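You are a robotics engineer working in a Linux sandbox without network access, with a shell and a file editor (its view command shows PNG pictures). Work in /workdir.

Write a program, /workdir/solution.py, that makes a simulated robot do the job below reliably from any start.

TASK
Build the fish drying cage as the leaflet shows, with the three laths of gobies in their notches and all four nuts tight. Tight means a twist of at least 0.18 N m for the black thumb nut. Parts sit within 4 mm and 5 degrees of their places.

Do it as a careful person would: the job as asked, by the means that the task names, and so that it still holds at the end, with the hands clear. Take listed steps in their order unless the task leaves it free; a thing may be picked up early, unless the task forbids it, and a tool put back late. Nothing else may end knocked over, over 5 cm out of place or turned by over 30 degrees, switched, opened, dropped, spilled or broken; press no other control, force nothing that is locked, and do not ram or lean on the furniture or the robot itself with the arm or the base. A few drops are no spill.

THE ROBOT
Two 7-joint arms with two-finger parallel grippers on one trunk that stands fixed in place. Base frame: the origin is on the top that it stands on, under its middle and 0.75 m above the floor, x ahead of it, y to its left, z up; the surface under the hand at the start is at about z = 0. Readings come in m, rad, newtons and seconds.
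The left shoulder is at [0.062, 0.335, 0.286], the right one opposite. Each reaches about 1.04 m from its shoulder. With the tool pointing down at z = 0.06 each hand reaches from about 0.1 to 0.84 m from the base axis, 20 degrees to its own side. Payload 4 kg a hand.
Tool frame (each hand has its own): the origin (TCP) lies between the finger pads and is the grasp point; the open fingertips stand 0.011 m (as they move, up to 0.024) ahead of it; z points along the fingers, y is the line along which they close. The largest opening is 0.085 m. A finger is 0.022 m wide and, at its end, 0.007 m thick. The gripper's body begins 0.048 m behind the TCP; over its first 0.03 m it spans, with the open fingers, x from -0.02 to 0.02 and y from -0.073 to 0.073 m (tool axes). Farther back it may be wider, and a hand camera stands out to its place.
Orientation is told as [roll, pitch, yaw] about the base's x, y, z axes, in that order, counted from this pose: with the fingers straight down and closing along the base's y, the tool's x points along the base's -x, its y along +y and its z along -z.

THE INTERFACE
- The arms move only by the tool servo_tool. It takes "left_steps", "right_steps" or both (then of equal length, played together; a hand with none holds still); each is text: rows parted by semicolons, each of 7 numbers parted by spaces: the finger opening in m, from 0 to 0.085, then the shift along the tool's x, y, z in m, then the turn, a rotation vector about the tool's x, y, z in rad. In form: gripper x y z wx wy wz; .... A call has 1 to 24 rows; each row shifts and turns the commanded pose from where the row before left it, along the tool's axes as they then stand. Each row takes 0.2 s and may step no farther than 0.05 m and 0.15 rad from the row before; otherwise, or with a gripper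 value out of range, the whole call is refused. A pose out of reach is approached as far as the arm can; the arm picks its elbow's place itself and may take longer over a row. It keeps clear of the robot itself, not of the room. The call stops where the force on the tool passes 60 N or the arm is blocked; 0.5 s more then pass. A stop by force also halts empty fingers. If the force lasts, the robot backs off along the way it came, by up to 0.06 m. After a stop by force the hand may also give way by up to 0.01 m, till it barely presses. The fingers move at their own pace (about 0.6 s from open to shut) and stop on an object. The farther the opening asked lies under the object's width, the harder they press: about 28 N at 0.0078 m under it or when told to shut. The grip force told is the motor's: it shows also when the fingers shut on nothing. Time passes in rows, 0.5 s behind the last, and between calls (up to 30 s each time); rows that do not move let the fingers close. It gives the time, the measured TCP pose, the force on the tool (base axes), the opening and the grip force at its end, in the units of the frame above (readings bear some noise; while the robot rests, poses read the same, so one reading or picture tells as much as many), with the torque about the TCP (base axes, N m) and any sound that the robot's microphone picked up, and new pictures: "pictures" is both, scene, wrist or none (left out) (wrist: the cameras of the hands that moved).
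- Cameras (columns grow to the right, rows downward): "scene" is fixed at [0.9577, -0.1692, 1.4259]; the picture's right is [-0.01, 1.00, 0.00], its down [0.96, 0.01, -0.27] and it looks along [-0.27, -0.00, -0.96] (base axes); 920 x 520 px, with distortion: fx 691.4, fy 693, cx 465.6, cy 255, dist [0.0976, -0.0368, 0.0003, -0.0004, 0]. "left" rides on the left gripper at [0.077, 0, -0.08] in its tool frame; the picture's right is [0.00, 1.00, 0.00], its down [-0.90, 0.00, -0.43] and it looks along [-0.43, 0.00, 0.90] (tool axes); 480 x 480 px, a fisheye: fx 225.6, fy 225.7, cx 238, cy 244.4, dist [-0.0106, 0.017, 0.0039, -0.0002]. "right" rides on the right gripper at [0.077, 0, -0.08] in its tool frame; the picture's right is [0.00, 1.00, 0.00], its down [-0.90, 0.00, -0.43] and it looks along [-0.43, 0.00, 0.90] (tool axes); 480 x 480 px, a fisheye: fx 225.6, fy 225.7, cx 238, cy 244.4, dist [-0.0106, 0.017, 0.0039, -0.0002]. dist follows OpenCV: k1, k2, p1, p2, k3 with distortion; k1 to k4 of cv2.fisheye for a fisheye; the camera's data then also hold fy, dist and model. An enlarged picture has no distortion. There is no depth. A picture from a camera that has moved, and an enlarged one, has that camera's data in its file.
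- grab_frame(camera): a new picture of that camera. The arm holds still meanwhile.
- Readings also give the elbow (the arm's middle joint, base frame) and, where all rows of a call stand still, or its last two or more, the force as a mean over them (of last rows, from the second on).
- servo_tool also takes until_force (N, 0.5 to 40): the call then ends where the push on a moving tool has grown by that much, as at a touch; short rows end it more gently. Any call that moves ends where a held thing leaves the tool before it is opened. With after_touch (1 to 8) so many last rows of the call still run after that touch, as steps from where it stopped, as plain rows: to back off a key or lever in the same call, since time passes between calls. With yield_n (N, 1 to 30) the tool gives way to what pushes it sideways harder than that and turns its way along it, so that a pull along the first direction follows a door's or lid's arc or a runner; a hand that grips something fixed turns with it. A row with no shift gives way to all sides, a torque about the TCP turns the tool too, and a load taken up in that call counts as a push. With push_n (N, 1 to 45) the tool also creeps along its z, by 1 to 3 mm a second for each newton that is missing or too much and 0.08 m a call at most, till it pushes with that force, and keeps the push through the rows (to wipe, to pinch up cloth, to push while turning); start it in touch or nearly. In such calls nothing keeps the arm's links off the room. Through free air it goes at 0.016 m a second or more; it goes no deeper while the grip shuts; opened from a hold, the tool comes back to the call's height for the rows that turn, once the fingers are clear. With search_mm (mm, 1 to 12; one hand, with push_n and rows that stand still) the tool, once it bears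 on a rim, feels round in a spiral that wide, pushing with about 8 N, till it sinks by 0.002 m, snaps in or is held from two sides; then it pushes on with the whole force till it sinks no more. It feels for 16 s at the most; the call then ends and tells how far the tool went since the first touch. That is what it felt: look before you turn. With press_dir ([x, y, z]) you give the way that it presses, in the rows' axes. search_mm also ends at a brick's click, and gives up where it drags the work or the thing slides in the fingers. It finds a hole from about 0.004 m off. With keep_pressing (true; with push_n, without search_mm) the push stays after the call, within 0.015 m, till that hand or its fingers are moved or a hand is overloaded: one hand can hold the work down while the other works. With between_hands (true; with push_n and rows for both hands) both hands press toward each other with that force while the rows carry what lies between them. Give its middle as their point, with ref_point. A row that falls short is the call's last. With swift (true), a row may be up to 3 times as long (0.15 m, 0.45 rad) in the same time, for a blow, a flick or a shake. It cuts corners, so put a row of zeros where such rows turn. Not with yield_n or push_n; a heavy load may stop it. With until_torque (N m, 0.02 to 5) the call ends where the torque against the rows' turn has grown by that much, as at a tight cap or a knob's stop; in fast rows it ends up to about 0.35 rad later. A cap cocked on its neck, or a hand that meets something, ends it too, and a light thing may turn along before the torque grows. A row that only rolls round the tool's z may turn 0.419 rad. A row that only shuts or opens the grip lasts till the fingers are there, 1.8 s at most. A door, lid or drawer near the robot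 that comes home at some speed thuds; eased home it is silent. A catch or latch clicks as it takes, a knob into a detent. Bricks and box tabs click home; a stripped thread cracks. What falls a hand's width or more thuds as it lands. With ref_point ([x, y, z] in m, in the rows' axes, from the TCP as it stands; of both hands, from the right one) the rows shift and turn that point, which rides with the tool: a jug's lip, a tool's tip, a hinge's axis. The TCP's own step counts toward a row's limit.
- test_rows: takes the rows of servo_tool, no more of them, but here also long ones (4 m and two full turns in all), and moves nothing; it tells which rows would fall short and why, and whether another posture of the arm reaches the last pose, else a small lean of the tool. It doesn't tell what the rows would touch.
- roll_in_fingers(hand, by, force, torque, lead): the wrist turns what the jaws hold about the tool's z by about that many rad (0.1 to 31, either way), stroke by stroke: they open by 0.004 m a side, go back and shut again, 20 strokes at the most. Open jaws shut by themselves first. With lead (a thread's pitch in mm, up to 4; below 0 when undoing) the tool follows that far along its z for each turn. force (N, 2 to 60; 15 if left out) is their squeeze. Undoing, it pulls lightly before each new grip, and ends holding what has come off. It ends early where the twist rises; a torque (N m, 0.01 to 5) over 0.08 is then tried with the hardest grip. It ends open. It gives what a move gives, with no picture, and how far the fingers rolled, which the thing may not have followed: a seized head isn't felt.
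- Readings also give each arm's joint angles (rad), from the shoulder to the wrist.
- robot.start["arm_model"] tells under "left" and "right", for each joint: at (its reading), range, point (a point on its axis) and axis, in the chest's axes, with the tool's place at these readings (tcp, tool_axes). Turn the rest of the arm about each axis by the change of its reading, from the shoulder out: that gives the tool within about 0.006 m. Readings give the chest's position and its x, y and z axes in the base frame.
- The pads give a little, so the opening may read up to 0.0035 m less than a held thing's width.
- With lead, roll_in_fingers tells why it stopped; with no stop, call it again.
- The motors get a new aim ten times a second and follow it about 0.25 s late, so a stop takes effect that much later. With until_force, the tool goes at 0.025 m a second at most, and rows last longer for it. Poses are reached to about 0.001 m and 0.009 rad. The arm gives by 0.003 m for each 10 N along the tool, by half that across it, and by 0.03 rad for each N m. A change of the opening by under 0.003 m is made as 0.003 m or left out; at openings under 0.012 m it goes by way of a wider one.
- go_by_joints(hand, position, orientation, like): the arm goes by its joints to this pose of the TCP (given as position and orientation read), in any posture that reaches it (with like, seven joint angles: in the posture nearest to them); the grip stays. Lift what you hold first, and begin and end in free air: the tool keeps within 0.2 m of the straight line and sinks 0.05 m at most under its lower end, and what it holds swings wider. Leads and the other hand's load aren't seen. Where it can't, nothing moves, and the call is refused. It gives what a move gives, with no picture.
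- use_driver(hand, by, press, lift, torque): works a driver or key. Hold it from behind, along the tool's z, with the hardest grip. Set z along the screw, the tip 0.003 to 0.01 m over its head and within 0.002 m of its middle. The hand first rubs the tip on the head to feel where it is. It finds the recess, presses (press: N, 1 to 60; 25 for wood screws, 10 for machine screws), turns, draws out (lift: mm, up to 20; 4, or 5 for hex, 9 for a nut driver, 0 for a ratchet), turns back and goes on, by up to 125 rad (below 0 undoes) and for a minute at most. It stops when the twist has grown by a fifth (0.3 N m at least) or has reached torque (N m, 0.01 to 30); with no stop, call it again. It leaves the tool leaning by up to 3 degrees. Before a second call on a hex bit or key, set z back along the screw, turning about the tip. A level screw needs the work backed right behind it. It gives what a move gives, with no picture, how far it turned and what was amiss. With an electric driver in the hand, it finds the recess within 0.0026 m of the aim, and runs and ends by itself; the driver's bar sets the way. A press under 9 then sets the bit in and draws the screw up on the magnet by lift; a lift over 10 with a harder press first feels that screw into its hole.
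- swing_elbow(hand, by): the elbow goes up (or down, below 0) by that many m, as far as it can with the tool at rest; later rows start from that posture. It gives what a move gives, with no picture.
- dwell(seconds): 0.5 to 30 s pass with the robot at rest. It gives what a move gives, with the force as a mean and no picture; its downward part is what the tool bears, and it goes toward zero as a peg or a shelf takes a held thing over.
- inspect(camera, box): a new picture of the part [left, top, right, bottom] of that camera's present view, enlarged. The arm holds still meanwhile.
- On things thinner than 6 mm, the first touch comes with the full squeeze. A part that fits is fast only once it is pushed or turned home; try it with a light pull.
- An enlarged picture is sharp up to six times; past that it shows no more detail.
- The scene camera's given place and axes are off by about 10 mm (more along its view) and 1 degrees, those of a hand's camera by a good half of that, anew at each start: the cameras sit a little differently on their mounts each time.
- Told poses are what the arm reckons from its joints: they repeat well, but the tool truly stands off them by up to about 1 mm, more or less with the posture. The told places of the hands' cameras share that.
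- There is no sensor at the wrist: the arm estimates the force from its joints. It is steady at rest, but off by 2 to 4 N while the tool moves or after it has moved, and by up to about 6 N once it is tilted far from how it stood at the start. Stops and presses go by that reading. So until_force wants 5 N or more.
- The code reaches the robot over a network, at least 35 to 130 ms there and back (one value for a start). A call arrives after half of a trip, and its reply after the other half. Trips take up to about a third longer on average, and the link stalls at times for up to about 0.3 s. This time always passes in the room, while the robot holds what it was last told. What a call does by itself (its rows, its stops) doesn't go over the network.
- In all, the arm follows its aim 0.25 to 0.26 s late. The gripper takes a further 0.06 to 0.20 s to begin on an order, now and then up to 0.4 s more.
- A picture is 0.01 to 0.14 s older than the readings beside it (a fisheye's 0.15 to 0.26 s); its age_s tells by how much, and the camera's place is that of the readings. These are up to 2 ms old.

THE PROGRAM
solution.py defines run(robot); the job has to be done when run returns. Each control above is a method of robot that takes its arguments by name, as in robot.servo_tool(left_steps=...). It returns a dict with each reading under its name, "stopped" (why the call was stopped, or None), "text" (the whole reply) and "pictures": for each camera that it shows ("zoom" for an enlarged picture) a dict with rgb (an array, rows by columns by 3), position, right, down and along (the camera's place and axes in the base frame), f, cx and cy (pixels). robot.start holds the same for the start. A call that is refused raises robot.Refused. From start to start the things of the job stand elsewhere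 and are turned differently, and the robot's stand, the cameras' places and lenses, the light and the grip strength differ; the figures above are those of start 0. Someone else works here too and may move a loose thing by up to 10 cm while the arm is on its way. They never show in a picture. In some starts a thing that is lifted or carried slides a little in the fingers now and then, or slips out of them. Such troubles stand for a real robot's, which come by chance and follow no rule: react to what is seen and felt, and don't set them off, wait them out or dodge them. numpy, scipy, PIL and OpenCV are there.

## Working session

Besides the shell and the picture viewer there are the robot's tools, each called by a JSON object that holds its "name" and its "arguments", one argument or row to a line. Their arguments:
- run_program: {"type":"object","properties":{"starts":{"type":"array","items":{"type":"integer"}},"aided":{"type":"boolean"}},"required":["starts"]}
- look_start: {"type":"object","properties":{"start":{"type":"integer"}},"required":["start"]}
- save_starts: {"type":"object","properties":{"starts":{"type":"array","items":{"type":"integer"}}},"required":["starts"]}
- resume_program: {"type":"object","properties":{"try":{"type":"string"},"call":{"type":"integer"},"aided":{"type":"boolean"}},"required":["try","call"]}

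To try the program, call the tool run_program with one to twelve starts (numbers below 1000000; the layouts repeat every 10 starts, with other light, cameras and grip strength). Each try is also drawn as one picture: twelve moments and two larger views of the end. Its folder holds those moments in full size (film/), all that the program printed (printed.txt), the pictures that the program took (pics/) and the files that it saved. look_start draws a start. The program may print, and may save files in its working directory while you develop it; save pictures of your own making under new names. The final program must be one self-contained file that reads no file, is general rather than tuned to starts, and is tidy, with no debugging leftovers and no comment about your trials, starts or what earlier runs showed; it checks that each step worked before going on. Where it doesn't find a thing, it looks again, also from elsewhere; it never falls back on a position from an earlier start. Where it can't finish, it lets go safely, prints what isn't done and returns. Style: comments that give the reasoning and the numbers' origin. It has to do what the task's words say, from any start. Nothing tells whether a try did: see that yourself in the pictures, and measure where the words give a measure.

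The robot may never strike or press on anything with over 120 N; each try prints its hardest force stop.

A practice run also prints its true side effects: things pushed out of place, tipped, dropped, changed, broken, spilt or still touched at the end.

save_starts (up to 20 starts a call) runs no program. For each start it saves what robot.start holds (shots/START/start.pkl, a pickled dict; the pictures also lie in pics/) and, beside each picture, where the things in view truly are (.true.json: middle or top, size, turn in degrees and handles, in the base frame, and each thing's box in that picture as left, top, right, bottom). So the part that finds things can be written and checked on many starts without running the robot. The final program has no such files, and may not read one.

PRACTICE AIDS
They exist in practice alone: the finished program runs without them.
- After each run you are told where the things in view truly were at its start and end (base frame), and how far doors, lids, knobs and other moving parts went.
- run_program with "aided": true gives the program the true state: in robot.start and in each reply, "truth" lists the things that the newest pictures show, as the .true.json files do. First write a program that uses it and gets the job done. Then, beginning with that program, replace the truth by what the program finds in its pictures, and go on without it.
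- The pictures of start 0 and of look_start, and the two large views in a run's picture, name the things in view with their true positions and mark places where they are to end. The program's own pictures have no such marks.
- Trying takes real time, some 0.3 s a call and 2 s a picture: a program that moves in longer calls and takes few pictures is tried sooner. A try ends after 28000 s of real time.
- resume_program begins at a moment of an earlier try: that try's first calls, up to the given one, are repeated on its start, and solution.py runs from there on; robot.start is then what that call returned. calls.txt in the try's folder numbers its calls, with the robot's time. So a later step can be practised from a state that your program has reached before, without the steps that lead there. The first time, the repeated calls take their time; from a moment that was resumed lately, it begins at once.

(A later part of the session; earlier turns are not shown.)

View /tmp/a.png

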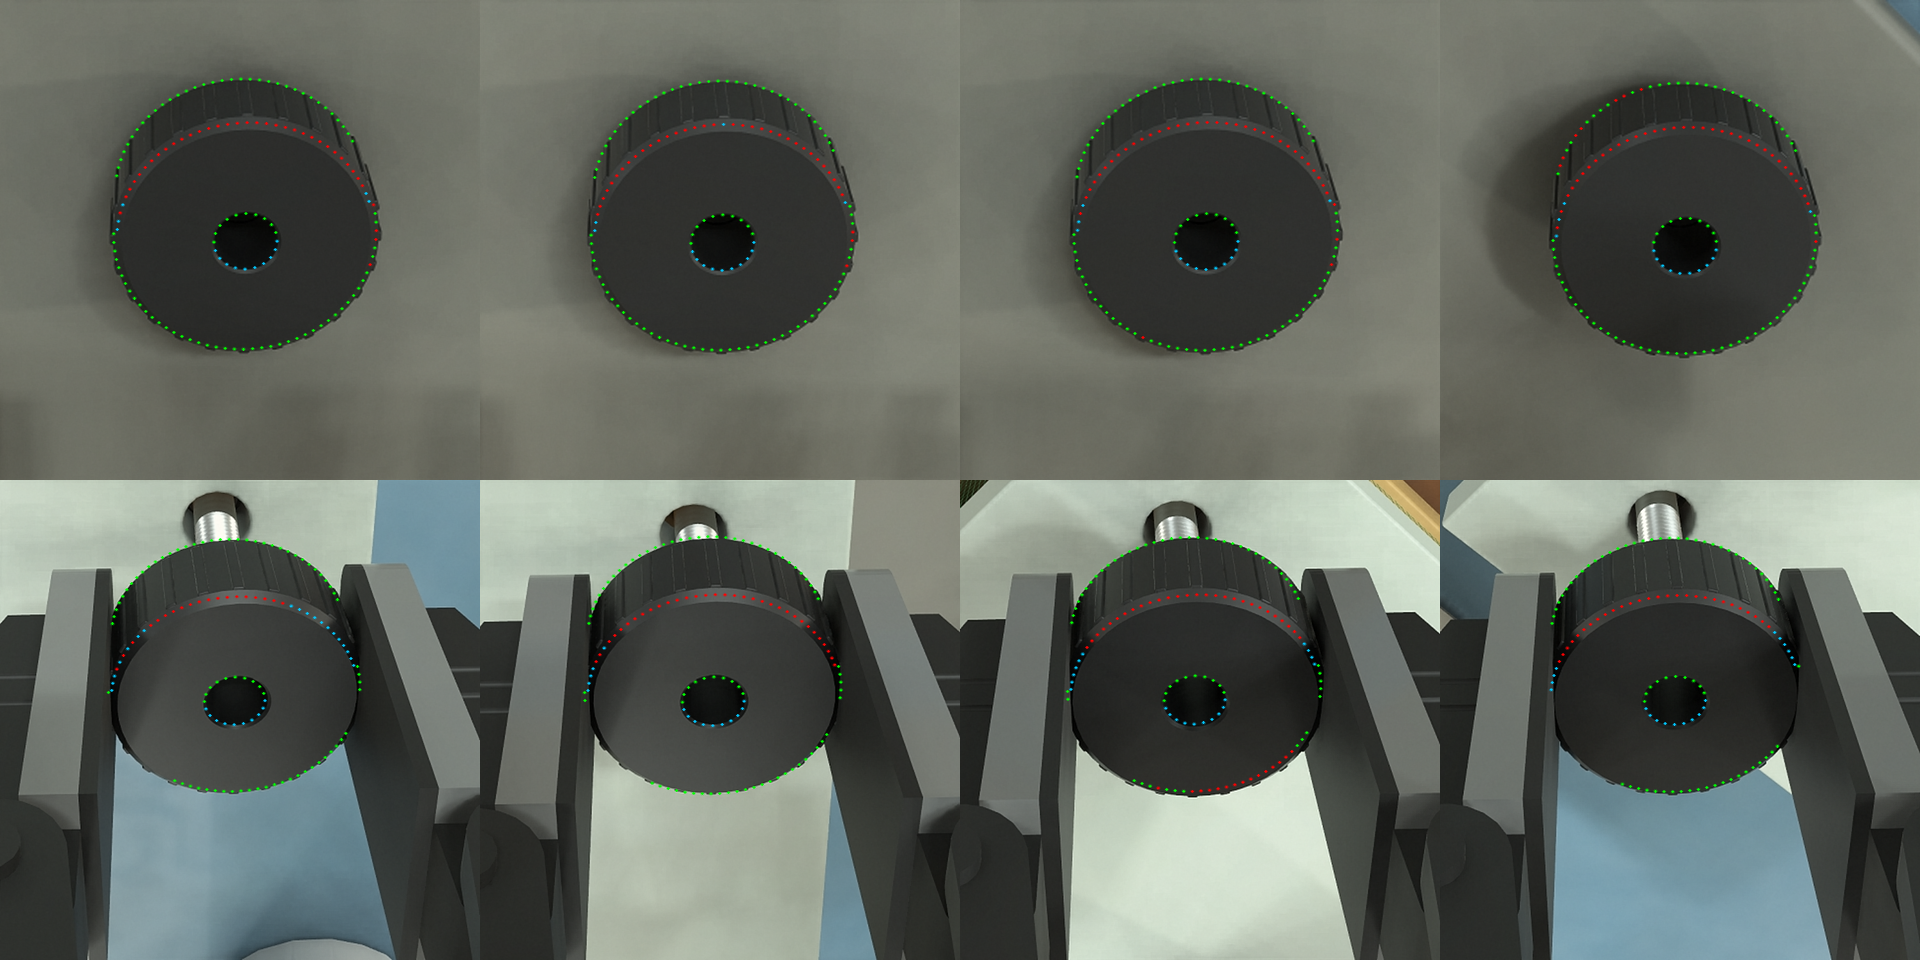

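{"name": "run_program", "arguments": {
  "starts": [20,21,22,23,24,25,26,27,28,29,30,31],
  "aided": true
}}

```text
start 20: the program ran to its end; ended at 306 s after 248 calls; force stops 0; side effects: cage panel2 is still touched; picture: runs/014_start20/film.png
truly, at the start (base frame, m): grooved post middle [0.608, -0.28, 0.076], turned 90.0 degrees; grooved post middle [0.608, -0.21, 0.076], turned 180.0 degrees; grooved post middle [0.608, -0.14, 0.076], turned 90.0 degrees; grooved post middle [0.608, -0.07, 0.076], turned 180.0 degrees; long gauze panel middle [0.423, -0.465, 0.074], turned 90.0 degrees; long gauze panel middle [0.498, -0.465, 0.074], turned 90.0 degrees; short gauze panel middle [0.572, -0.445, 0.075], turned 90.0 degrees; short gauze panel middle [0.647, -0.445, 0.075], turned 90.0 degrees; lath of gobies middle [0.675, 0.11, 0.07], turned 180.0 degrees; lath of gobies middle [0.63, 0.11, 0.07], turned 180.0 degrees; lath of gobies middle [0.585, 0.11, 0.07], turned 180.0 degrees; cage roof middle [0.46, 0.11, 0.025], turned 90.0 degrees; black thumb nut middle [0.67, -0.28, 0.016], turned 90.0 degrees; black thumb nut middle [0.67, -0.21, 0.016], turned 90.0 degrees; black thumb nut middle [0.67, -0.14, 0.016], turned 90.0 degrees; black thumb nut middle [0.67, -0.07, 0.016], turned 90.0 degrees
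truly, at the end (base frame, m): grooved post middle [0.538, -0.276, 0.096], turned 91.0 degrees; grooved post middle [0.407, -0.076, 0.096], turned -90.0 degrees; grooved post middle [0.408, -0.275, 0.096], turned -1.0 degrees; grooved post middle [0.538, -0.075, 0.096], turned -180.0 degrees; long gauze panel middle [0.408, -0.175, 0.095], turned -90.0 degrees; long gauze panel middle [0.503, -0.465, 0.074], turned 90.0 degrees; short gauze panel middle [0.472, -0.076, 0.095], turned -180.0 degrees; short gauze panel middle [0.473, -0.275, 0.095], turned -180.0 degrees; lath of gobies middle [0.675, 0.11, 0.07], turned 180.0 degrees; lath of gobies middle [0.63, 0.11, 0.07], turned 180.0 degrees; lath of gobies middle [0.585, 0.11, 0.07], turned 180.0 degrees; cage roof middle [0.46, 0.11, 0.025], turned 90.0 degrees; black thumb nut middle [0.67, -0.28, 0.016], turned 90.0 degrees; black thumb nut middle [0.67, -0.21, 0.016], turned 90.0 degrees; black thumb nut middle [0.67, -0.14, 0.016], turned 90.0 degrees; black thumb nut middle [0.67, -0.07, 0.016], turned 90.0 degrees
<run_path>.Trouble: the fingers met something on the way to the long panel: stopped in row 5 (right hand): the force on the tool changed by as much as was asked; the commanded pose now lies on the row
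real s 539 cpu 42 {'servo_tool': 283, 'go_by_joints': 7, 'grab_frame': 75, 'inspect': 64} calls 249

start 21: the program ran to its end; ended at 482 s after 402 calls; force stops 0; side effects: none; picture: runs/014_start21/film.png
truly, at the start (base frame, m): grooved post middle [0.608, -0.08, 0.076], turned 90.0 degrees; grooved post middle [0.608, -0.01, 0.076], turned 180.0 degrees; grooved post middle [0.608, 0.06, 0.076], turned 90.0 degrees; grooved post middle [0.608, 0.13, 0.076], turned 180.0 degrees; long gauze panel middle [0.424, -0.265, 0.074], turned 90.0 degrees; long gauze panel middle [0.499, -0.265, 0.074], turned 90.0 degrees; short gauze panel middle [0.572, -0.245, 0.075], turned 90.0 degrees; short gauze panel middle [0.647, -0.245, 0.075], turned 90.0 degrees; lath of gobies middle [0.675, 0.31, 0.07], turned 180.0 degrees; lath of gobies middle [0.63, 0.31, 0.07], turned 180.0 degrees; lath of gobies middle [0.585, 0.31, 0.07], turned 180.0 degrees; cage roof middle [0.46, 0.31, 0.025], turned 90.0 degrees; black thumb nut middle [0.67, -0.08, 0.016], turned 90.0 degrees; black thumb nut middle [0.67, -0.01, 0.016], turned 90.0 degrees; black thumb nut middle [0.67, 0.06, 0.016], turned 90.0 degrees; black thumb nut middle [0.67, 0.13, 0.016], turned 90.0 degrees
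truly, at the end (base frame, m): grooved post middle [0.538, -0.075, 0.096], turned 90.0 degrees; grooved post middle [0.409, -0.076, 0.096], turned -1.0 degrees; grooved post middle [0.538, 0.124, 0.096], turned -179.0 degrees; long gauze panel middle [0.539, 0.024, 0.095], turned 90.0 degrees; short gauze panel middle [0.473, 0.124, 0.095], turned 0.0 degrees; short gauze panel middle [0.474, -0.075, 0.095], turned 0.0 degrees; lath of gobies middle [0.474, -0.031, 0.107], turned -90.0 degrees; lath of gobies middle [0.474, 0.024, 0.107], turned -90.0 degrees; cage roof middle [0.473, 0.024, 0.18], turned 90.0 degrees; black thumb nut middle [0.67, -0.08, 0.016], turned 90.0 degrees; black thumb nut middle [0.67, -0.01, 0.016], turned 90.0 degrees; black thumb nut middle [0.67, 0.06, 0.016], turned 90.0 degrees; black thumb nut middle [0.538, 0.125, 0.186], turned -98.0 degrees; cage floor middle [0.473, 0.025, 0.097], turned 90.0 degrees; fish board middle [0.535, 0.025, 0.058], turned 90.0 degrees; scrap tray middle [0.565, -0.645, 0.014], turned 90.0 degrees
<run_path>.Trouble: the way is out of the left hand's reach
real s 771 cpu 54 {'servo_tool': 428, 'go_by_joints': 10, 'grab_frame': 110, 'inspect': 86, 'roll_in_fingers': 12} calls 403

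start 22: the program ran to its end; ended at 305 s after 231 calls; force stops 0; side effects: none; picture: runs/014_start22/film.png
truly, at the start (base frame, m): grooved post middle [0.608, -0.08, 0.076], turned 90.0 degrees; grooved post middle [0.608, -0.01, 0.076], turned 180.0 degrees; grooved post middle [0.608, 0.06, 0.076], turned 90.0 degrees; grooved post middle [0.608, 0.13, 0.076], turned 180.0 degrees; long gauze panel middle [0.424, -0.265, 0.074], turned 90.0 degrees; long gauze panel middle [0.499, -0.265, 0.074], turned 90.0 degrees; short gauze panel middle [0.572, -0.245, 0.075], turned 90.0 degrees; short gauze panel middle [0.647, -0.245, 0.075], turned 90.0 degrees; lath of gobies middle [0.675, 0.31, 0.07], turned 180.0 degrees; lath of gobies middle [0.63, 0.31, 0.07], turned 180.0 degrees; lath of gobies middle [0.585, 0.31, 0.07], turned 180.0 degrees; cage roof middle [0.46, 0.31, 0.025], turned 90.0 degrees; black thumb nut middle [0.67, -0.08, 0.016], turned 90.0 degrees; black thumb nut middle [0.67, -0.01, 0.016], turned 90.0 degrees; black thumb nut middle [0.67, 0.06, 0.016], turned 90.0 degrees; black thumb nut middle [0.67, 0.13, 0.016], turned 90.0 degrees
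truly, at the end (base frame, m): grooved post middle [0.538, -0.076, 0.096], turned 90.0 degrees; grooved post middle [0.408, 0.125, 0.096], turned -90.0 degrees; grooved post middle [0.409, -0.074, 0.096], turned 4.0 degrees; grooved post middle [0.537, 0.126, 0.096], turned -180.0 degrees; long gauze panel middle [0.428, -0.265, 0.074], turned 90.0 degrees; long gauze panel middle [0.503, -0.265, 0.074], turned 90.0 degrees; short gauze panel middle [0.472, 0.125, 0.095], turned 1.0 degrees; short gauze panel middle [0.474, -0.074, 0.095], turned -1.0 degrees; lath of gobies middle [0.675, 0.31, 0.07], turned -180.0 degrees; lath of gobies middle [0.63, 0.31, 0.07], turned -180.0 degrees; lath of gobies middle [0.585, 0.31, 0.07], turned -180.0 degrees; cage roof middle [0.46, 0.31, 0.025], turned 90.0 degrees; black thumb nut middle [0.67, -0.08, 0.016], turned 90.0 degrees; black thumb nut middle [0.67, -0.01, 0.016], turned 90.0 degrees; black thumb nut middle [0.67, 0.06, 0.016], turned 90.0 degrees; black thumb nut middle [0.67, 0.13, 0.016], turned 90.0 degrees
<run_path>.Trouble: the fingers met something on the way to the long panel: stopped in row 4 (right hand): the force on the tool changed by as much as was asked; the commanded pose now lies on the row
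real s 504 cpu 41 {'servo_tool': 247, 'go_by_joints': 9, 'grab_frame': 74, 'inspect': 66} calls 232

start 23: the program ran to its end; ended at 284 s after 215 calls; force stops 0; side effects: cage panel1 is still touched; picture: runs/014_start23/film.png
truly, at the start (base frame, m): grooved post middle [0.608, -0.28, 0.076], turned 90.0 degrees; grooved post middle [0.608, -0.21, 0.076], turned 180.0 degrees; grooved post middle [0.608, -0.14, 0.076], turned 90.0 degrees; grooved post middle [0.608, -0.07, 0.076], turned 180.0 degrees; long gauze panel middle [0.423, -0.465, 0.074], turned 90.0 degrees; long gauze panel middle [0.498, -0.465, 0.074], turned 90.0 degrees; short gauze panel middle [0.572, -0.445, 0.075], turned 90.0 degrees; short gauze panel middle [0.647, -0.445, 0.075], turned 90.0 degrees; lath of gobies middle [0.675, 0.11, 0.07], turned 180.0 degrees; lath of gobies middle [0.63, 0.11, 0.07], turned 180.0 degrees; lath of gobies middle [0.585, 0.11, 0.07], turned 180.0 degrees; cage roof middle [0.46, 0.11, 0.025], turned 90.0 degrees; black thumb nut middle [0.67, -0.28, 0.016], turned 90.0 degrees; black thumb nut middle [0.67, -0.21, 0.016], turned 90.0 degrees; black thumb nut middle [0.67, -0.14, 0.016], turned 90.0 degrees; black thumb nut middle [0.67, -0.07, 0.016], turned 90.0 degrees
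truly, at the end (base frame, m): grooved post middle [0.537, -0.275, 0.096], turned 90.0 degrees; grooved post middle [0.537, -0.075, 0.096], turned 179.0 degrees; grooved post middle [0.407, -0.274, 0.096], turned 0.0 degrees; grooved post middle [0.407, -0.075, 0.096], turned -90.0 degrees; long gauze panel middle [0.428, -0.465, 0.074], turned 90.0 degrees; long gauze panel middle [0.503, -0.465, 0.074], turned 90.0 degrees; short gauze panel middle [0.472, -0.274, 0.095], turned 180.0 degrees; short gauze panel middle [0.472, -0.074, 0.095], turned -180.0 degrees; lath of gobies middle [0.675, 0.11, 0.07], turned 180.0 degrees; lath of gobies middle [0.63, 0.11, 0.07], turned 180.0 degrees; lath of gobies middle [0.585, 0.11, 0.07], turned 180.0 degrees; cage roof middle [0.46, 0.11, 0.025], turned 90.0 degrees; black thumb nut middle [0.67, -0.28, 0.016], turned 90.0 degrees; black thumb nut middle [0.67, -0.21, 0.016], turned 90.0 degrees; black thumb nut middle [0.67, -0.14, 0.016], turned 90.0 degrees; black thumb nut middle [0.67, -0.07, 0.016], turned 90.0 degrees
<run_path>.Trouble: the fingers met something on the way to the long panel: stopped in row 5 (right hand): the force on the tool changed by as much as was asked; the commanded pose now lies on the row
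real s 484 cpu 39 {'servo_tool': 241, 'go_by_joints': 9, 'grab_frame': 66, 'inspect': 61} calls 216

start 24: the program ran to its end; ended at 385 s after 307 calls; force stops 0; side effects: none; picture: runs/014_start24/film.png
truly, at the start (base frame, m): grooved post middle [0.608, -0.28, 0.076], turned 90.0 degrees; grooved post middle [0.608, -0.21, 0.076], turned 180.0 degrees; grooved post middle [0.608, -0.14, 0.076], turned 90.0 degrees; grooved post middle [0.608, -0.07, 0.076], turned 180.0 degrees; long gauze panel middle [0.423, -0.465, 0.074], turned 90.0 degrees; long gauze panel middle [0.498, -0.465, 0.074], turned 90.0 degrees; short gauze panel middle [0.572, -0.445, 0.075], turned 90.0 degrees; short gauze panel middle [0.647, -0.445, 0.075], turned 90.0 degrees; lath of gobies middle [0.675, 0.11, 0.07], turned 180.0 degrees; lath of gobies middle [0.63, 0.11, 0.07], turned 180.0 degrees; lath of gobies middle [0.585, 0.11, 0.07], turned 180.0 degrees; cage roof middle [0.46, 0.11, 0.025], turned 90.0 degrees; black thumb nut middle [0.67, -0.28, 0.016], turned 90.0 degrees; black thumb nut middle [0.67, -0.21, 0.016], turned 90.0 degrees; black thumb nut middle [0.67, -0.14, 0.016], turned 90.0 degrees; black thumb nut middle [0.67, -0.07, 0.016], turned 90.0 degrees
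truly, at the end (base frame, m): grooved post middle [0.538, -0.275, 0.096], turned 90.0 degrees; grooved post middle [0.408, -0.075, 0.096], turned -90.0 degrees; grooved post middle [0.408, -0.275, 0.096], turned 0.0 degrees; grooved post middle [0.538, -0.075, 0.096], turned 179.0 degrees; long gauze panel middle [0.538, -0.175, 0.095], turned -90.0 degrees; long gauze panel middle [0.408, -0.175, 0.095], turned -90.0 degrees; short gauze panel middle [0.473, -0.075, 0.095], turned -180.0 degrees; short gauze panel middle [0.474, -0.275, 0.095], turned 180.0 degrees; lath of gobies middle [0.675, 0.11, 0.07], turned 180.0 degrees; lath of gobies middle [0.637, 0.112, 0.07], turned -180.0 degrees; lath of gobies middle [0.474, -0.121, 0.107], turned -90.0 degrees; cage roof middle [0.46, 0.11, 0.025], turned 90.0 degrees; black thumb nut middle [0.67, -0.28, 0.016], turned 90.0 degrees; black thumb nut middle [0.67, -0.21, 0.016], turned 90.0 degrees; black thumb nut middle [0.67, -0.14, 0.016], turned 90.0 degrees; black thumb nut middle [0.67, -0.07, 0.016], turned 90.0 degrees
<run_path>.Trouble: the right hand was stopped: stopped in row 5 (right hand): the held thing left the tool; the commanded pose is now the measured one
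real s 624 cpu 47 {'servo_tool': 339, 'go_by_joints': 10, 'grab_frame': 86, 'inspect': 71} calls 308

start 25: the program ran to its end; ended at 575 s after 473 calls; force stops 0; side effects: none; picture: runs/014_start25/film.png
truly, at the start (base frame, m): grooved post middle [0.608, -0.28, 0.076], turned 90.0 degrees; grooved post middle [0.608, -0.21, 0.076], turned 180.0 degrees; grooved post middle [0.608, -0.14, 0.076], turned 90.0 degrees; grooved post middle [0.608, -0.07, 0.076], turned 180.0 degrees; long gauze panel middle [0.424, -0.465, 0.074], turned 90.0 degrees; long gauze panel middle [0.499, -0.465, 0.074], turned 90.0 degrees; short gauze panel middle [0.572, -0.445, 0.075], turned 90.0 degrees; short gauze panel middle [0.647, -0.445, 0.075], turned 90.0 degrees; lath of gobies middle [0.675, 0.11, 0.07], turned 180.0 degrees; lath of gobies middle [0.63, 0.11, 0.07], turned 180.0 degrees; lath of gobies middle [0.585, 0.11, 0.07], turned 180.0 degrees; cage roof middle [0.46, 0.11, 0.025], turned 90.0 degrees; black thumb nut middle [0.67, -0.28, 0.016], turned 90.0 degrees; black thumb nut middle [0.67, -0.21, 0.016], turned 90.0 degrees; black thumb nut middle [0.67, -0.14, 0.016], turned 90.0 degrees; black thumb nut middle [0.67, -0.07, 0.016], turned 90.0 degrees
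truly, at the end (base frame, m): grooved post middle [0.539, -0.275, 0.096], turned 89.0 degrees; grooved post middle [0.409, -0.075, 0.096], turned -89.0 degrees; grooved post middle [0.408, -0.274, 0.096], turned 1.0 degrees; grooved post middle [0.538, -0.074, 0.096], turned 180.0 degrees; long gauze panel middle [0.539, -0.175, 0.095], turned -90.0 degrees; long gauze panel middle [0.408, -0.174, 0.095], turned -90.0 degrees; short gauze panel middle [0.474, -0.074, 0.095], turned -180.0 degrees; short gauze panel middle [0.473, -0.274, 0.095], turned 180.0 degrees; lath of gobies middle [0.473, -0.229, 0.107], turned 90.0 degrees; lath of gobies middle [0.474, -0.174, 0.107], turned 90.0 degrees; lath of gobies middle [0.474, -0.119, 0.107], turned -90.0 degrees; cage roof middle [0.474, -0.175, 0.18], turned 90.0 degrees; black thumb nut middle [0.408, -0.075, 0.186], turned -9.0 degrees; black thumb nut middle [0.408, -0.275, 0.186], turned -53.0 degrees; black thumb nut middle [0.634, -0.232, 0.016], turned 78.0 degrees; black thumb nut middle [0.67, -0.07, 0.016], turned 90.0 degrees
<run_path>.Trouble: the fingers did not close on the nut
real s 906 cpu 58 {'servo_tool': 502, 'go_by_joints': 8, 'grab_frame': 129, 'inspect': 101, 'roll_in_fingers': 29} calls 474

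start 26: the program ran to its end; ended at 535 s after 439 calls; force stops 0; side effects: none; picture: runs/014_start26/film.png
truly, at the start (base frame, m): grooved post middle [0.608, -0.08, 0.076], turned 90.0 degrees; grooved post middle [0.608, -0.01, 0.076], turned 180.0 degrees; grooved post middle [0.608, 0.06, 0.076], turned 90.0 degrees; grooved post middle [0.608, 0.13, 0.076], turned 180.0 degrees; long gauze panel middle [0.424, -0.265, 0.074], turned 90.0 degrees; long gauze panel middle [0.499, -0.265, 0.074], turned 90.0 degrees; short gauze panel middle [0.572, -0.245, 0.075], turned 90.0 degrees; short gauze panel middle [0.647, -0.245, 0.075], turned 90.0 degrees; lath of gobies middle [0.675, 0.31, 0.07], turned 180.0 degrees; lath of gobies middle [0.63, 0.31, 0.07], turned 180.0 degrees; lath of gobies middle [0.585, 0.31, 0.07], turned 180.0 degrees; cage roof middle [0.46, 0.31, 0.025], turned 90.0 degrees; black thumb nut middle [0.67, -0.08, 0.016], turned 90.0 degrees; black thumb nut middle [0.67, -0.01, 0.016], turned 90.0 degrees; black thumb nut middle [0.67, 0.06, 0.016], turned 90.0 degrees; black thumb nut middle [0.67, 0.13, 0.016], turned 90.0 degrees
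truly, at the end (base frame, m): grooved post middle [0.538, -0.075, 0.096], turned 90.0 degrees; grooved post middle [0.408, -0.075, 0.096], turned -4.0 degrees; grooved post middle [0.538, 0.125, 0.096], turned -177.0 degrees; long gauze panel middle [0.538, 0.025, 0.094], turned 90.0 degrees; short gauze panel middle [0.473, -0.075, 0.095], turned 0.0 degrees; cage roof middle [0.474, 0.025, 0.183], turned 90.0 degrees; black thumb nut middle [0.67, -0.08, 0.016], turned 90.0 degrees; black thumb nut middle [0.538, -0.075, 0.186], turned -53.0 degrees; black thumb nut middle [0.67, 0.06, 0.016], turned 90.0 degrees; black thumb nut middle [0.67, 0.13, 0.016], turned 90.0 degrees; cage floor middle [0.473, 0.025, 0.097], turned 90.0 degrees; fish board middle [0.535, 0.025, 0.058], turned 90.0 degrees; fish drying cage leaflet middle [0.245, 0.327, 0.133], turned 92.0 degrees
<run_path>.Trouble: no hand can bring a nut to its place
real s 867 cpu 59 {'servo_tool': 489, 'go_by_joints': 9, 'grab_frame': 125, 'inspect': 94, 'roll_in_fingers': 11} calls 440

start 27: the program ran to its end; ended at 508 s after 408 calls; force stops 0; side effects: none; picture: runs/014_start27/film.png
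truly, at the start (base frame, m): grooved post middle [0.608, -0.08, 0.076], turned 90.0 degrees; grooved post middle [0.608, -0.01, 0.076], turned 180.0 degrees; grooved post middle [0.608, 0.06, 0.076], turned 90.0 degrees; grooved post middle [0.608, 0.13, 0.076], turned 180.0 degrees; long gauze panel middle [0.424, -0.265, 0.074], turned 90.0 degrees; long gauze panel middle [0.499, -0.265, 0.074], turned 90.0 degrees; short gauze panel middle [0.572, -0.245, 0.075], turned 90.0 degrees; short gauze panel middle [0.647, -0.245, 0.075], turned 90.0 degrees; lath of gobies middle [0.675, 0.31, 0.07], turned 180.0 degrees; lath of gobies middle [0.63, 0.31, 0.07], turned 180.0 degrees; lath of gobies middle [0.585, 0.31, 0.07], turned 180.0 degrees; cage roof middle [0.46, 0.31, 0.025], turned 90.0 degrees; black thumb nut middle [0.67, -0.08, 0.016], turned 90.0 degrees; black thumb nut middle [0.67, -0.01, 0.016], turned 90.0 degrees; black thumb nut middle [0.67, 0.06, 0.016], turned 90.0 degrees; black thumb nut middle [0.67, 0.13, 0.016], turned 90.0 degrees
truly, at the end (base frame, m): grooved post middle [0.539, -0.074, 0.096], turned 89.0 degrees; grooved post middle [0.409, 0.124, 0.096], turned -91.0 degrees; grooved post middle [0.409, -0.074, 0.096], turned -6.0 degrees; grooved post middle [0.539, 0.126, 0.096], turned -180.0 degrees; long gauze panel middle [0.539, 0.026, 0.094], turned 90.0 degrees; long gauze panel middle [0.41, 0.025, 0.094], turned 90.0 degrees; short gauze panel middle [0.474, 0.125, 0.095], turned 1.0 degrees; short gauze panel middle [0.475, -0.075, 0.095], turned 0.0 degrees; lath of gobies middle [0.474, 0.025, 0.107], turned -89.0 degrees; lath of gobies middle [0.474, -0.03, 0.107], turned -90.0 degrees; cage roof middle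 [0.475, 0.026, 0.183], turned 90.0 degrees; black thumb nut middle [0.67, -0.08, 0.016], turned 90.0 degrees; black thumb nut middle [0.67, -0.01, 0.016], turned 90.0 degrees; black thumb nut middle [0.67, 0.06, 0.016], turned 90.0 degrees; black thumb nut middle [0.419, 0.13, 0.189], turned -81.0 degrees; cage floor middle [0.473, 0.025, 0.097], turned 90.0 degrees
<run_path>.Trouble: the way is out of the left hand's reach
real s 818 cpu 55 {'servo_tool': 470, 'go_by_joints': 8, 'grab_frame': 114, 'inspect': 90, 'roll_in_fingers': 17} calls 409

start 28: the program ran to its end; ended at 373 s after 286 calls; force stops 0; side effects: none; picture: runs/014_start28/film.png
truly, at the start (base frame, m): grooved post middle [0.608, -0.28, 0.076], turned 90.0 degrees; grooved post middle [0.608, -0.21, 0.076], turned 180.0 degrees; grooved post middle [0.608, -0.14, 0.076], turned 90.0 degrees; grooved post middle [0.608, -0.07, 0.076], turned 180.0 degrees; long gauze panel middle [0.423, -0.465, 0.074], turned 90.0 degrees; long gauze panel middle [0.498, -0.465, 0.074], turned 90.0 degrees; short gauze panel middle [0.572, -0.445, 0.075], turned 90.0 degrees; short gauze panel middle [0.647, -0.445, 0.075], turned 90.0 degrees; lath of gobies middle [0.675, 0.11, 0.07], turned 180.0 degrees; lath of gobies middle [0.63, 0.11, 0.07], turned 180.0 degrees; lath of gobies middle [0.585, 0.11, 0.07], turned 180.0 degrees; cage roof middle [0.46, 0.11, 0.025], turned 90.0 degrees; black thumb nut middle [0.67, -0.28, 0.016], turned 90.0 degrees; black thumb nut middle [0.67, -0.21, 0.016], turned 90.0 degrees; black thumb nut middle [0.67, -0.14, 0.016], turned 90.0 degrees; black thumb nut middle [0.67, -0.07, 0.016], turned 90.0 degrees
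truly, at the end (base frame, m): grooved post middle [0.537, -0.275, 0.096], turned 95.0 degrees; grooved post middle [0.537, -0.076, 0.096], turned 174.0 degrees; grooved post middle [0.408, -0.274, 0.096], turned 0.0 degrees; grooved post middle [0.407, -0.075, 0.096], turned -90.0 degrees; long gauze panel middle [0.408, -0.175, 0.095], turned -90.0 degrees; long gauze panel middle [0.536, -0.175, 0.095], turned -90.0 degrees; short gauze panel middle [0.472, -0.075, 0.095], turned -180.0 degrees; short gauze panel middle [0.473, -0.275, 0.095], turned 179.0 degrees; lath of gobies middle [0.675, 0.11, 0.07], turned 180.0 degrees; lath of gobies middle [0.63, 0.11, 0.07], turned 180.0 degrees; lath of gobies middle [0.51, 0.003, 0.031], turned -57.0 degrees; cage roof middle [0.46, 0.11, 0.025], turned 90.0 degrees; black thumb nut middle [0.67, -0.28, 0.016], turned 90.0 degrees; black thumb nut middle [0.67, -0.21, 0.016], turned 90.0 degrees; black thumb nut middle [0.67, -0.14, 0.016], turned 90.0 degrees; black thumb nut middle [0.67, -0.07, 0.016], turned 90.0 degrees
<run_path>.Trouble: the left hand was stopped: stopped in row 12 (left hand): the held thing left the tool; the commanded pose is now the measured one
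real s 627 cpu 44 {'servo_tool': 341, 'go_by_joints': 8, 'grab_frame': 87, 'inspect': 70} calls 287

start 29: the program ran to its end; ended at 630 s after 490 calls; force stops 0; side effects: none; picture: runs/014_start29/film.png
truly, at the start (base frame, m): grooved post middle [0.608, -0.28, 0.076], turned 90.0 degrees; grooved post middle [0.608, -0.21, 0.076], turned 180.0 degrees; grooved post middle [0.608, -0.14, 0.076], turned 90.0 degrees; grooved post middle [0.608, -0.07, 0.076], turned 180.0 degrees; long gauze panel middle [0.424, -0.465, 0.074], turned 90.0 degrees; long gauze panel middle [0.499, -0.465, 0.074], turned 90.0 degrees; short gauze panel middle [0.572, -0.445, 0.075], turned 90.0 degrees; short gauze panel middle [0.647, -0.445, 0.075], turned 90.0 degrees; lath of gobies middle [0.675, 0.11, 0.07], turned 180.0 degrees; lath of gobies middle [0.63, 0.11, 0.07], turned 180.0 degrees; lath of gobies middle [0.585, 0.11, 0.07], turned 180.0 degrees; cage roof middle [0.46, 0.11, 0.025], turned 90.0 degrees; black thumb nut middle [0.67, -0.28, 0.016], turned 90.0 degrees; black thumb nut middle [0.67, -0.21, 0.016], turned 90.0 degrees; black thumb nut middle [0.67, -0.14, 0.016], turned 90.0 degrees; black thumb nut middle [0.67, -0.07, 0.016], turned 90.0 degrees
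truly, at the end (base frame, m): grooved post middle [0.537, -0.275, 0.096], turned 89.0 degrees; grooved post middle [0.538, -0.075, 0.096], turned 180.0 degrees; grooved post middle [0.407, -0.274, 0.096], turned -1.0 degrees; grooved post middle [0.408, -0.074, 0.096], turned -91.0 degrees; long gauze panel middle [0.408, -0.174, 0.095], turned -90.0 degrees; long gauze panel middle [0.538, -0.175, 0.095], turned -90.0 degrees; short gauze panel middle [0.474, -0.074, 0.095], turned 180.0 degrees; short gauze panel middle [0.472, -0.274, 0.095], turned 179.0 degrees; lath of gobies middle [0.472, -0.174, 0.107], turned -90.0 degrees; lath of gobies middle [0.473, -0.229, 0.107], turned 89.0 degrees; lath of gobies middle [0.474, -0.119, 0.107], turned -91.0 degrees; cage roof middle [0.472, -0.173, 0.18], turned 90.0 degrees; black thumb nut middle [0.407, -0.274, 0.186], turned -58.0 degrees; black thumb nut middle [0.408, -0.074, 0.186], turned 4.0 degrees; black thumb nut middle [0.538, -0.075, 0.186], turned -2.0 degrees; black thumb nut middle [0.537, -0.275, 0.186], turned -98.0 degrees
real s 991 cpu 59 {'servo_tool': 562, 'go_by_joints': 8, 'grab_frame': 126, 'inspect': 99, 'roll_in_fingers': 71} calls 491

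start 30: the program ran to its end; ended at 580 s after 467 calls; force stops 0; side effects: none; picture: runs/014_start30/film.png
truly, at the start (base frame, m): grooved post middle [0.608, -0.28, 0.076], turned 90.0 degrees; grooved post middle [0.608, -0.21, 0.076], turned 180.0 degrees; grooved post middle [0.608, -0.14, 0.076], turned 90.0 degrees; grooved post middle [0.608, -0.07, 0.076], turned 180.0 degrees; long gauze panel middle [0.423, -0.465, 0.074], turned 90.0 degrees; long gauze panel middle [0.498, -0.465, 0.074], turned 90.0 degrees; short gauze panel middle [0.572, -0.445, 0.075], turned 90.0 degrees; short gauze panel middle [0.647, -0.445, 0.075], turned 90.0 degrees; lath of gobies middle [0.675, 0.11, 0.07], turned 180.0 degrees; lath of gobies middle [0.63, 0.11, 0.07], turned 180.0 degrees; lath of gobies middle [0.585, 0.11, 0.07], turned 180.0 degrees; cage roof middle [0.46, 0.11, 0.025], turned 90.0 degrees; black thumb nut middle [0.67, -0.28, 0.016], turned 90.0 degrees; black thumb nut middle [0.67, -0.21, 0.016], turned 90.0 degrees; black thumb nut middle [0.67, -0.14, 0.016], turned 90.0 degrees; black thumb nut middle [0.67, -0.07, 0.016], turned 90.0 degrees
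truly, at the end (base frame, m): grooved post middle [0.538, -0.276, 0.096], turned 90.0 degrees; grooved post middle [0.538, -0.076, 0.096], turned 178.0 degrees; grooved post middle [0.408, -0.276, 0.096], turned 0.0 degrees; grooved post middle [0.409, -0.076, 0.096], turned -90.0 degrees; long gauze panel middle [0.409, -0.177, 0.095], turned -90.0 degrees; long gauze panel middle [0.538, -0.177, 0.095], turned -90.0 degrees; short gauze panel middle [0.473, -0.276, 0.095], turned 180.0 degrees; short gauze panel middle [0.474, -0.075, 0.095], turned 180.0 degrees; lath of gobies middle [0.471, -0.231, 0.107], turned 90.0 degrees; lath of gobies middle [0.473, -0.177, 0.107], turned -90.0 degrees; lath of gobies middle [0.474, -0.121, 0.107], turned -90.0 degrees; cage roof middle [0.474, -0.175, 0.18], turned 90.0 degrees; black thumb nut middle [0.539, -0.076, 0.186], turned -8.0 degrees; black thumb nut middle [0.408, -0.275, 0.186], turned -54.0 degrees; black thumb nut middle [0.668, -0.197, 0.016], turned 86.0 degrees; black thumb nut middle [0.67, -0.07, 0.016], turned 90.0 degrees
<run_path>.Trouble: the fingers did not close on the nut
real s 917 cpu 58 {'servo_tool': 531, 'go_by_joints': 9, 'grab_frame': 135, 'inspect': 100, 'roll_in_fingers': 35} calls 468

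start 31: the program ran to its end; ended at 315 s after 247 calls; force stops 0; side effects: cage panel2 is still touched; picture: runs/014_start31/film.png
truly, at the start (base frame, m): grooved post middle [0.608, -0.08, 0.076], turned 90.0 degrees; grooved post middle [0.608, -0.01, 0.076], turned 180.0 degrees; grooved post middle [0.608, 0.06, 0.076], turned 90.0 degrees; grooved post middle [0.608, 0.13, 0.076], turned 180.0 degrees; long gauze panel middle [0.424, -0.265, 0.074], turned 90.0 degrees; long gauze panel middle [0.499, -0.265, 0.074], turned 90.0 degrees; short gauze panel middle [0.572, -0.245, 0.075], turned 90.0 degrees; short gauze panel middle [0.647, -0.245, 0.075], turned 90.0 degrees; lath of gobies middle [0.675, 0.31, 0.07], turned 180.0 degrees; lath of gobies middle [0.63, 0.31, 0.07], turned 180.0 degrees; lath of gobies middle [0.585, 0.31, 0.07], turned 180.0 degrees; cage roof middle [0.46, 0.31, 0.025], turned 90.0 degrees; black thumb nut middle [0.67, -0.08, 0.016], turned 90.0 degrees; black thumb nut middle [0.67, -0.01, 0.016], turned 90.0 degrees; black thumb nut middle [0.67, 0.06, 0.016], turned 90.0 degrees; black thumb nut middle [0.67, 0.13, 0.016], turned 90.0 degrees
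truly, at the end (base frame, m): grooved post middle [0.538, -0.076, 0.096], turned 90.0 degrees; grooved post middle [0.408, 0.126, 0.096], turned -90.0 degrees; grooved post middle [0.408, -0.075, 0.096], turned -2.0 degrees; grooved post middle [0.539, 0.125, 0.096], turned 180.0 degrees; long gauze panel middle [0.408, 0.026, 0.095], turned 90.0 degrees; long gauze panel middle [0.503, -0.265, 0.074], turned 90.0 degrees; short gauze panel middle [0.474, -0.075, 0.095], turned 0.0 degrees; short gauze panel middle [0.473, 0.125, 0.095], turned 0.0 degrees; lath of gobies middle [0.675, 0.31, 0.07], turned 180.0 degrees; lath of gobies middle [0.63, 0.31, 0.07], turned 180.0 degrees; lath of gobies middle [0.585, 0.31, 0.07], turned 180.0 degrees; cage roof middle [0.46, 0.31, 0.025], turned 90.0 degrees; black thumb nut middle [0.67, -0.08, 0.016], turned 90.0 degrees; black thumb nut middle [0.67, -0.01, 0.016], turned 90.0 degrees; black thumb nut middle [0.67, 0.06, 0.016], turned 90.0 degrees; black thumb nut middle [0.67, 0.13, 0.016], turned 90.0 degrees
<run_path>.Trouble: the fingers met something on the way to the long panel: stopped in row 5 (right hand): the force on the tool changed by as much as was asked; the commanded pose now lies on the row
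real s 542 cpu 42 {'servo_tool': 279, 'go_by_joints': 9, 'grab_frame': 70, 'inspect': 61} calls 248
```

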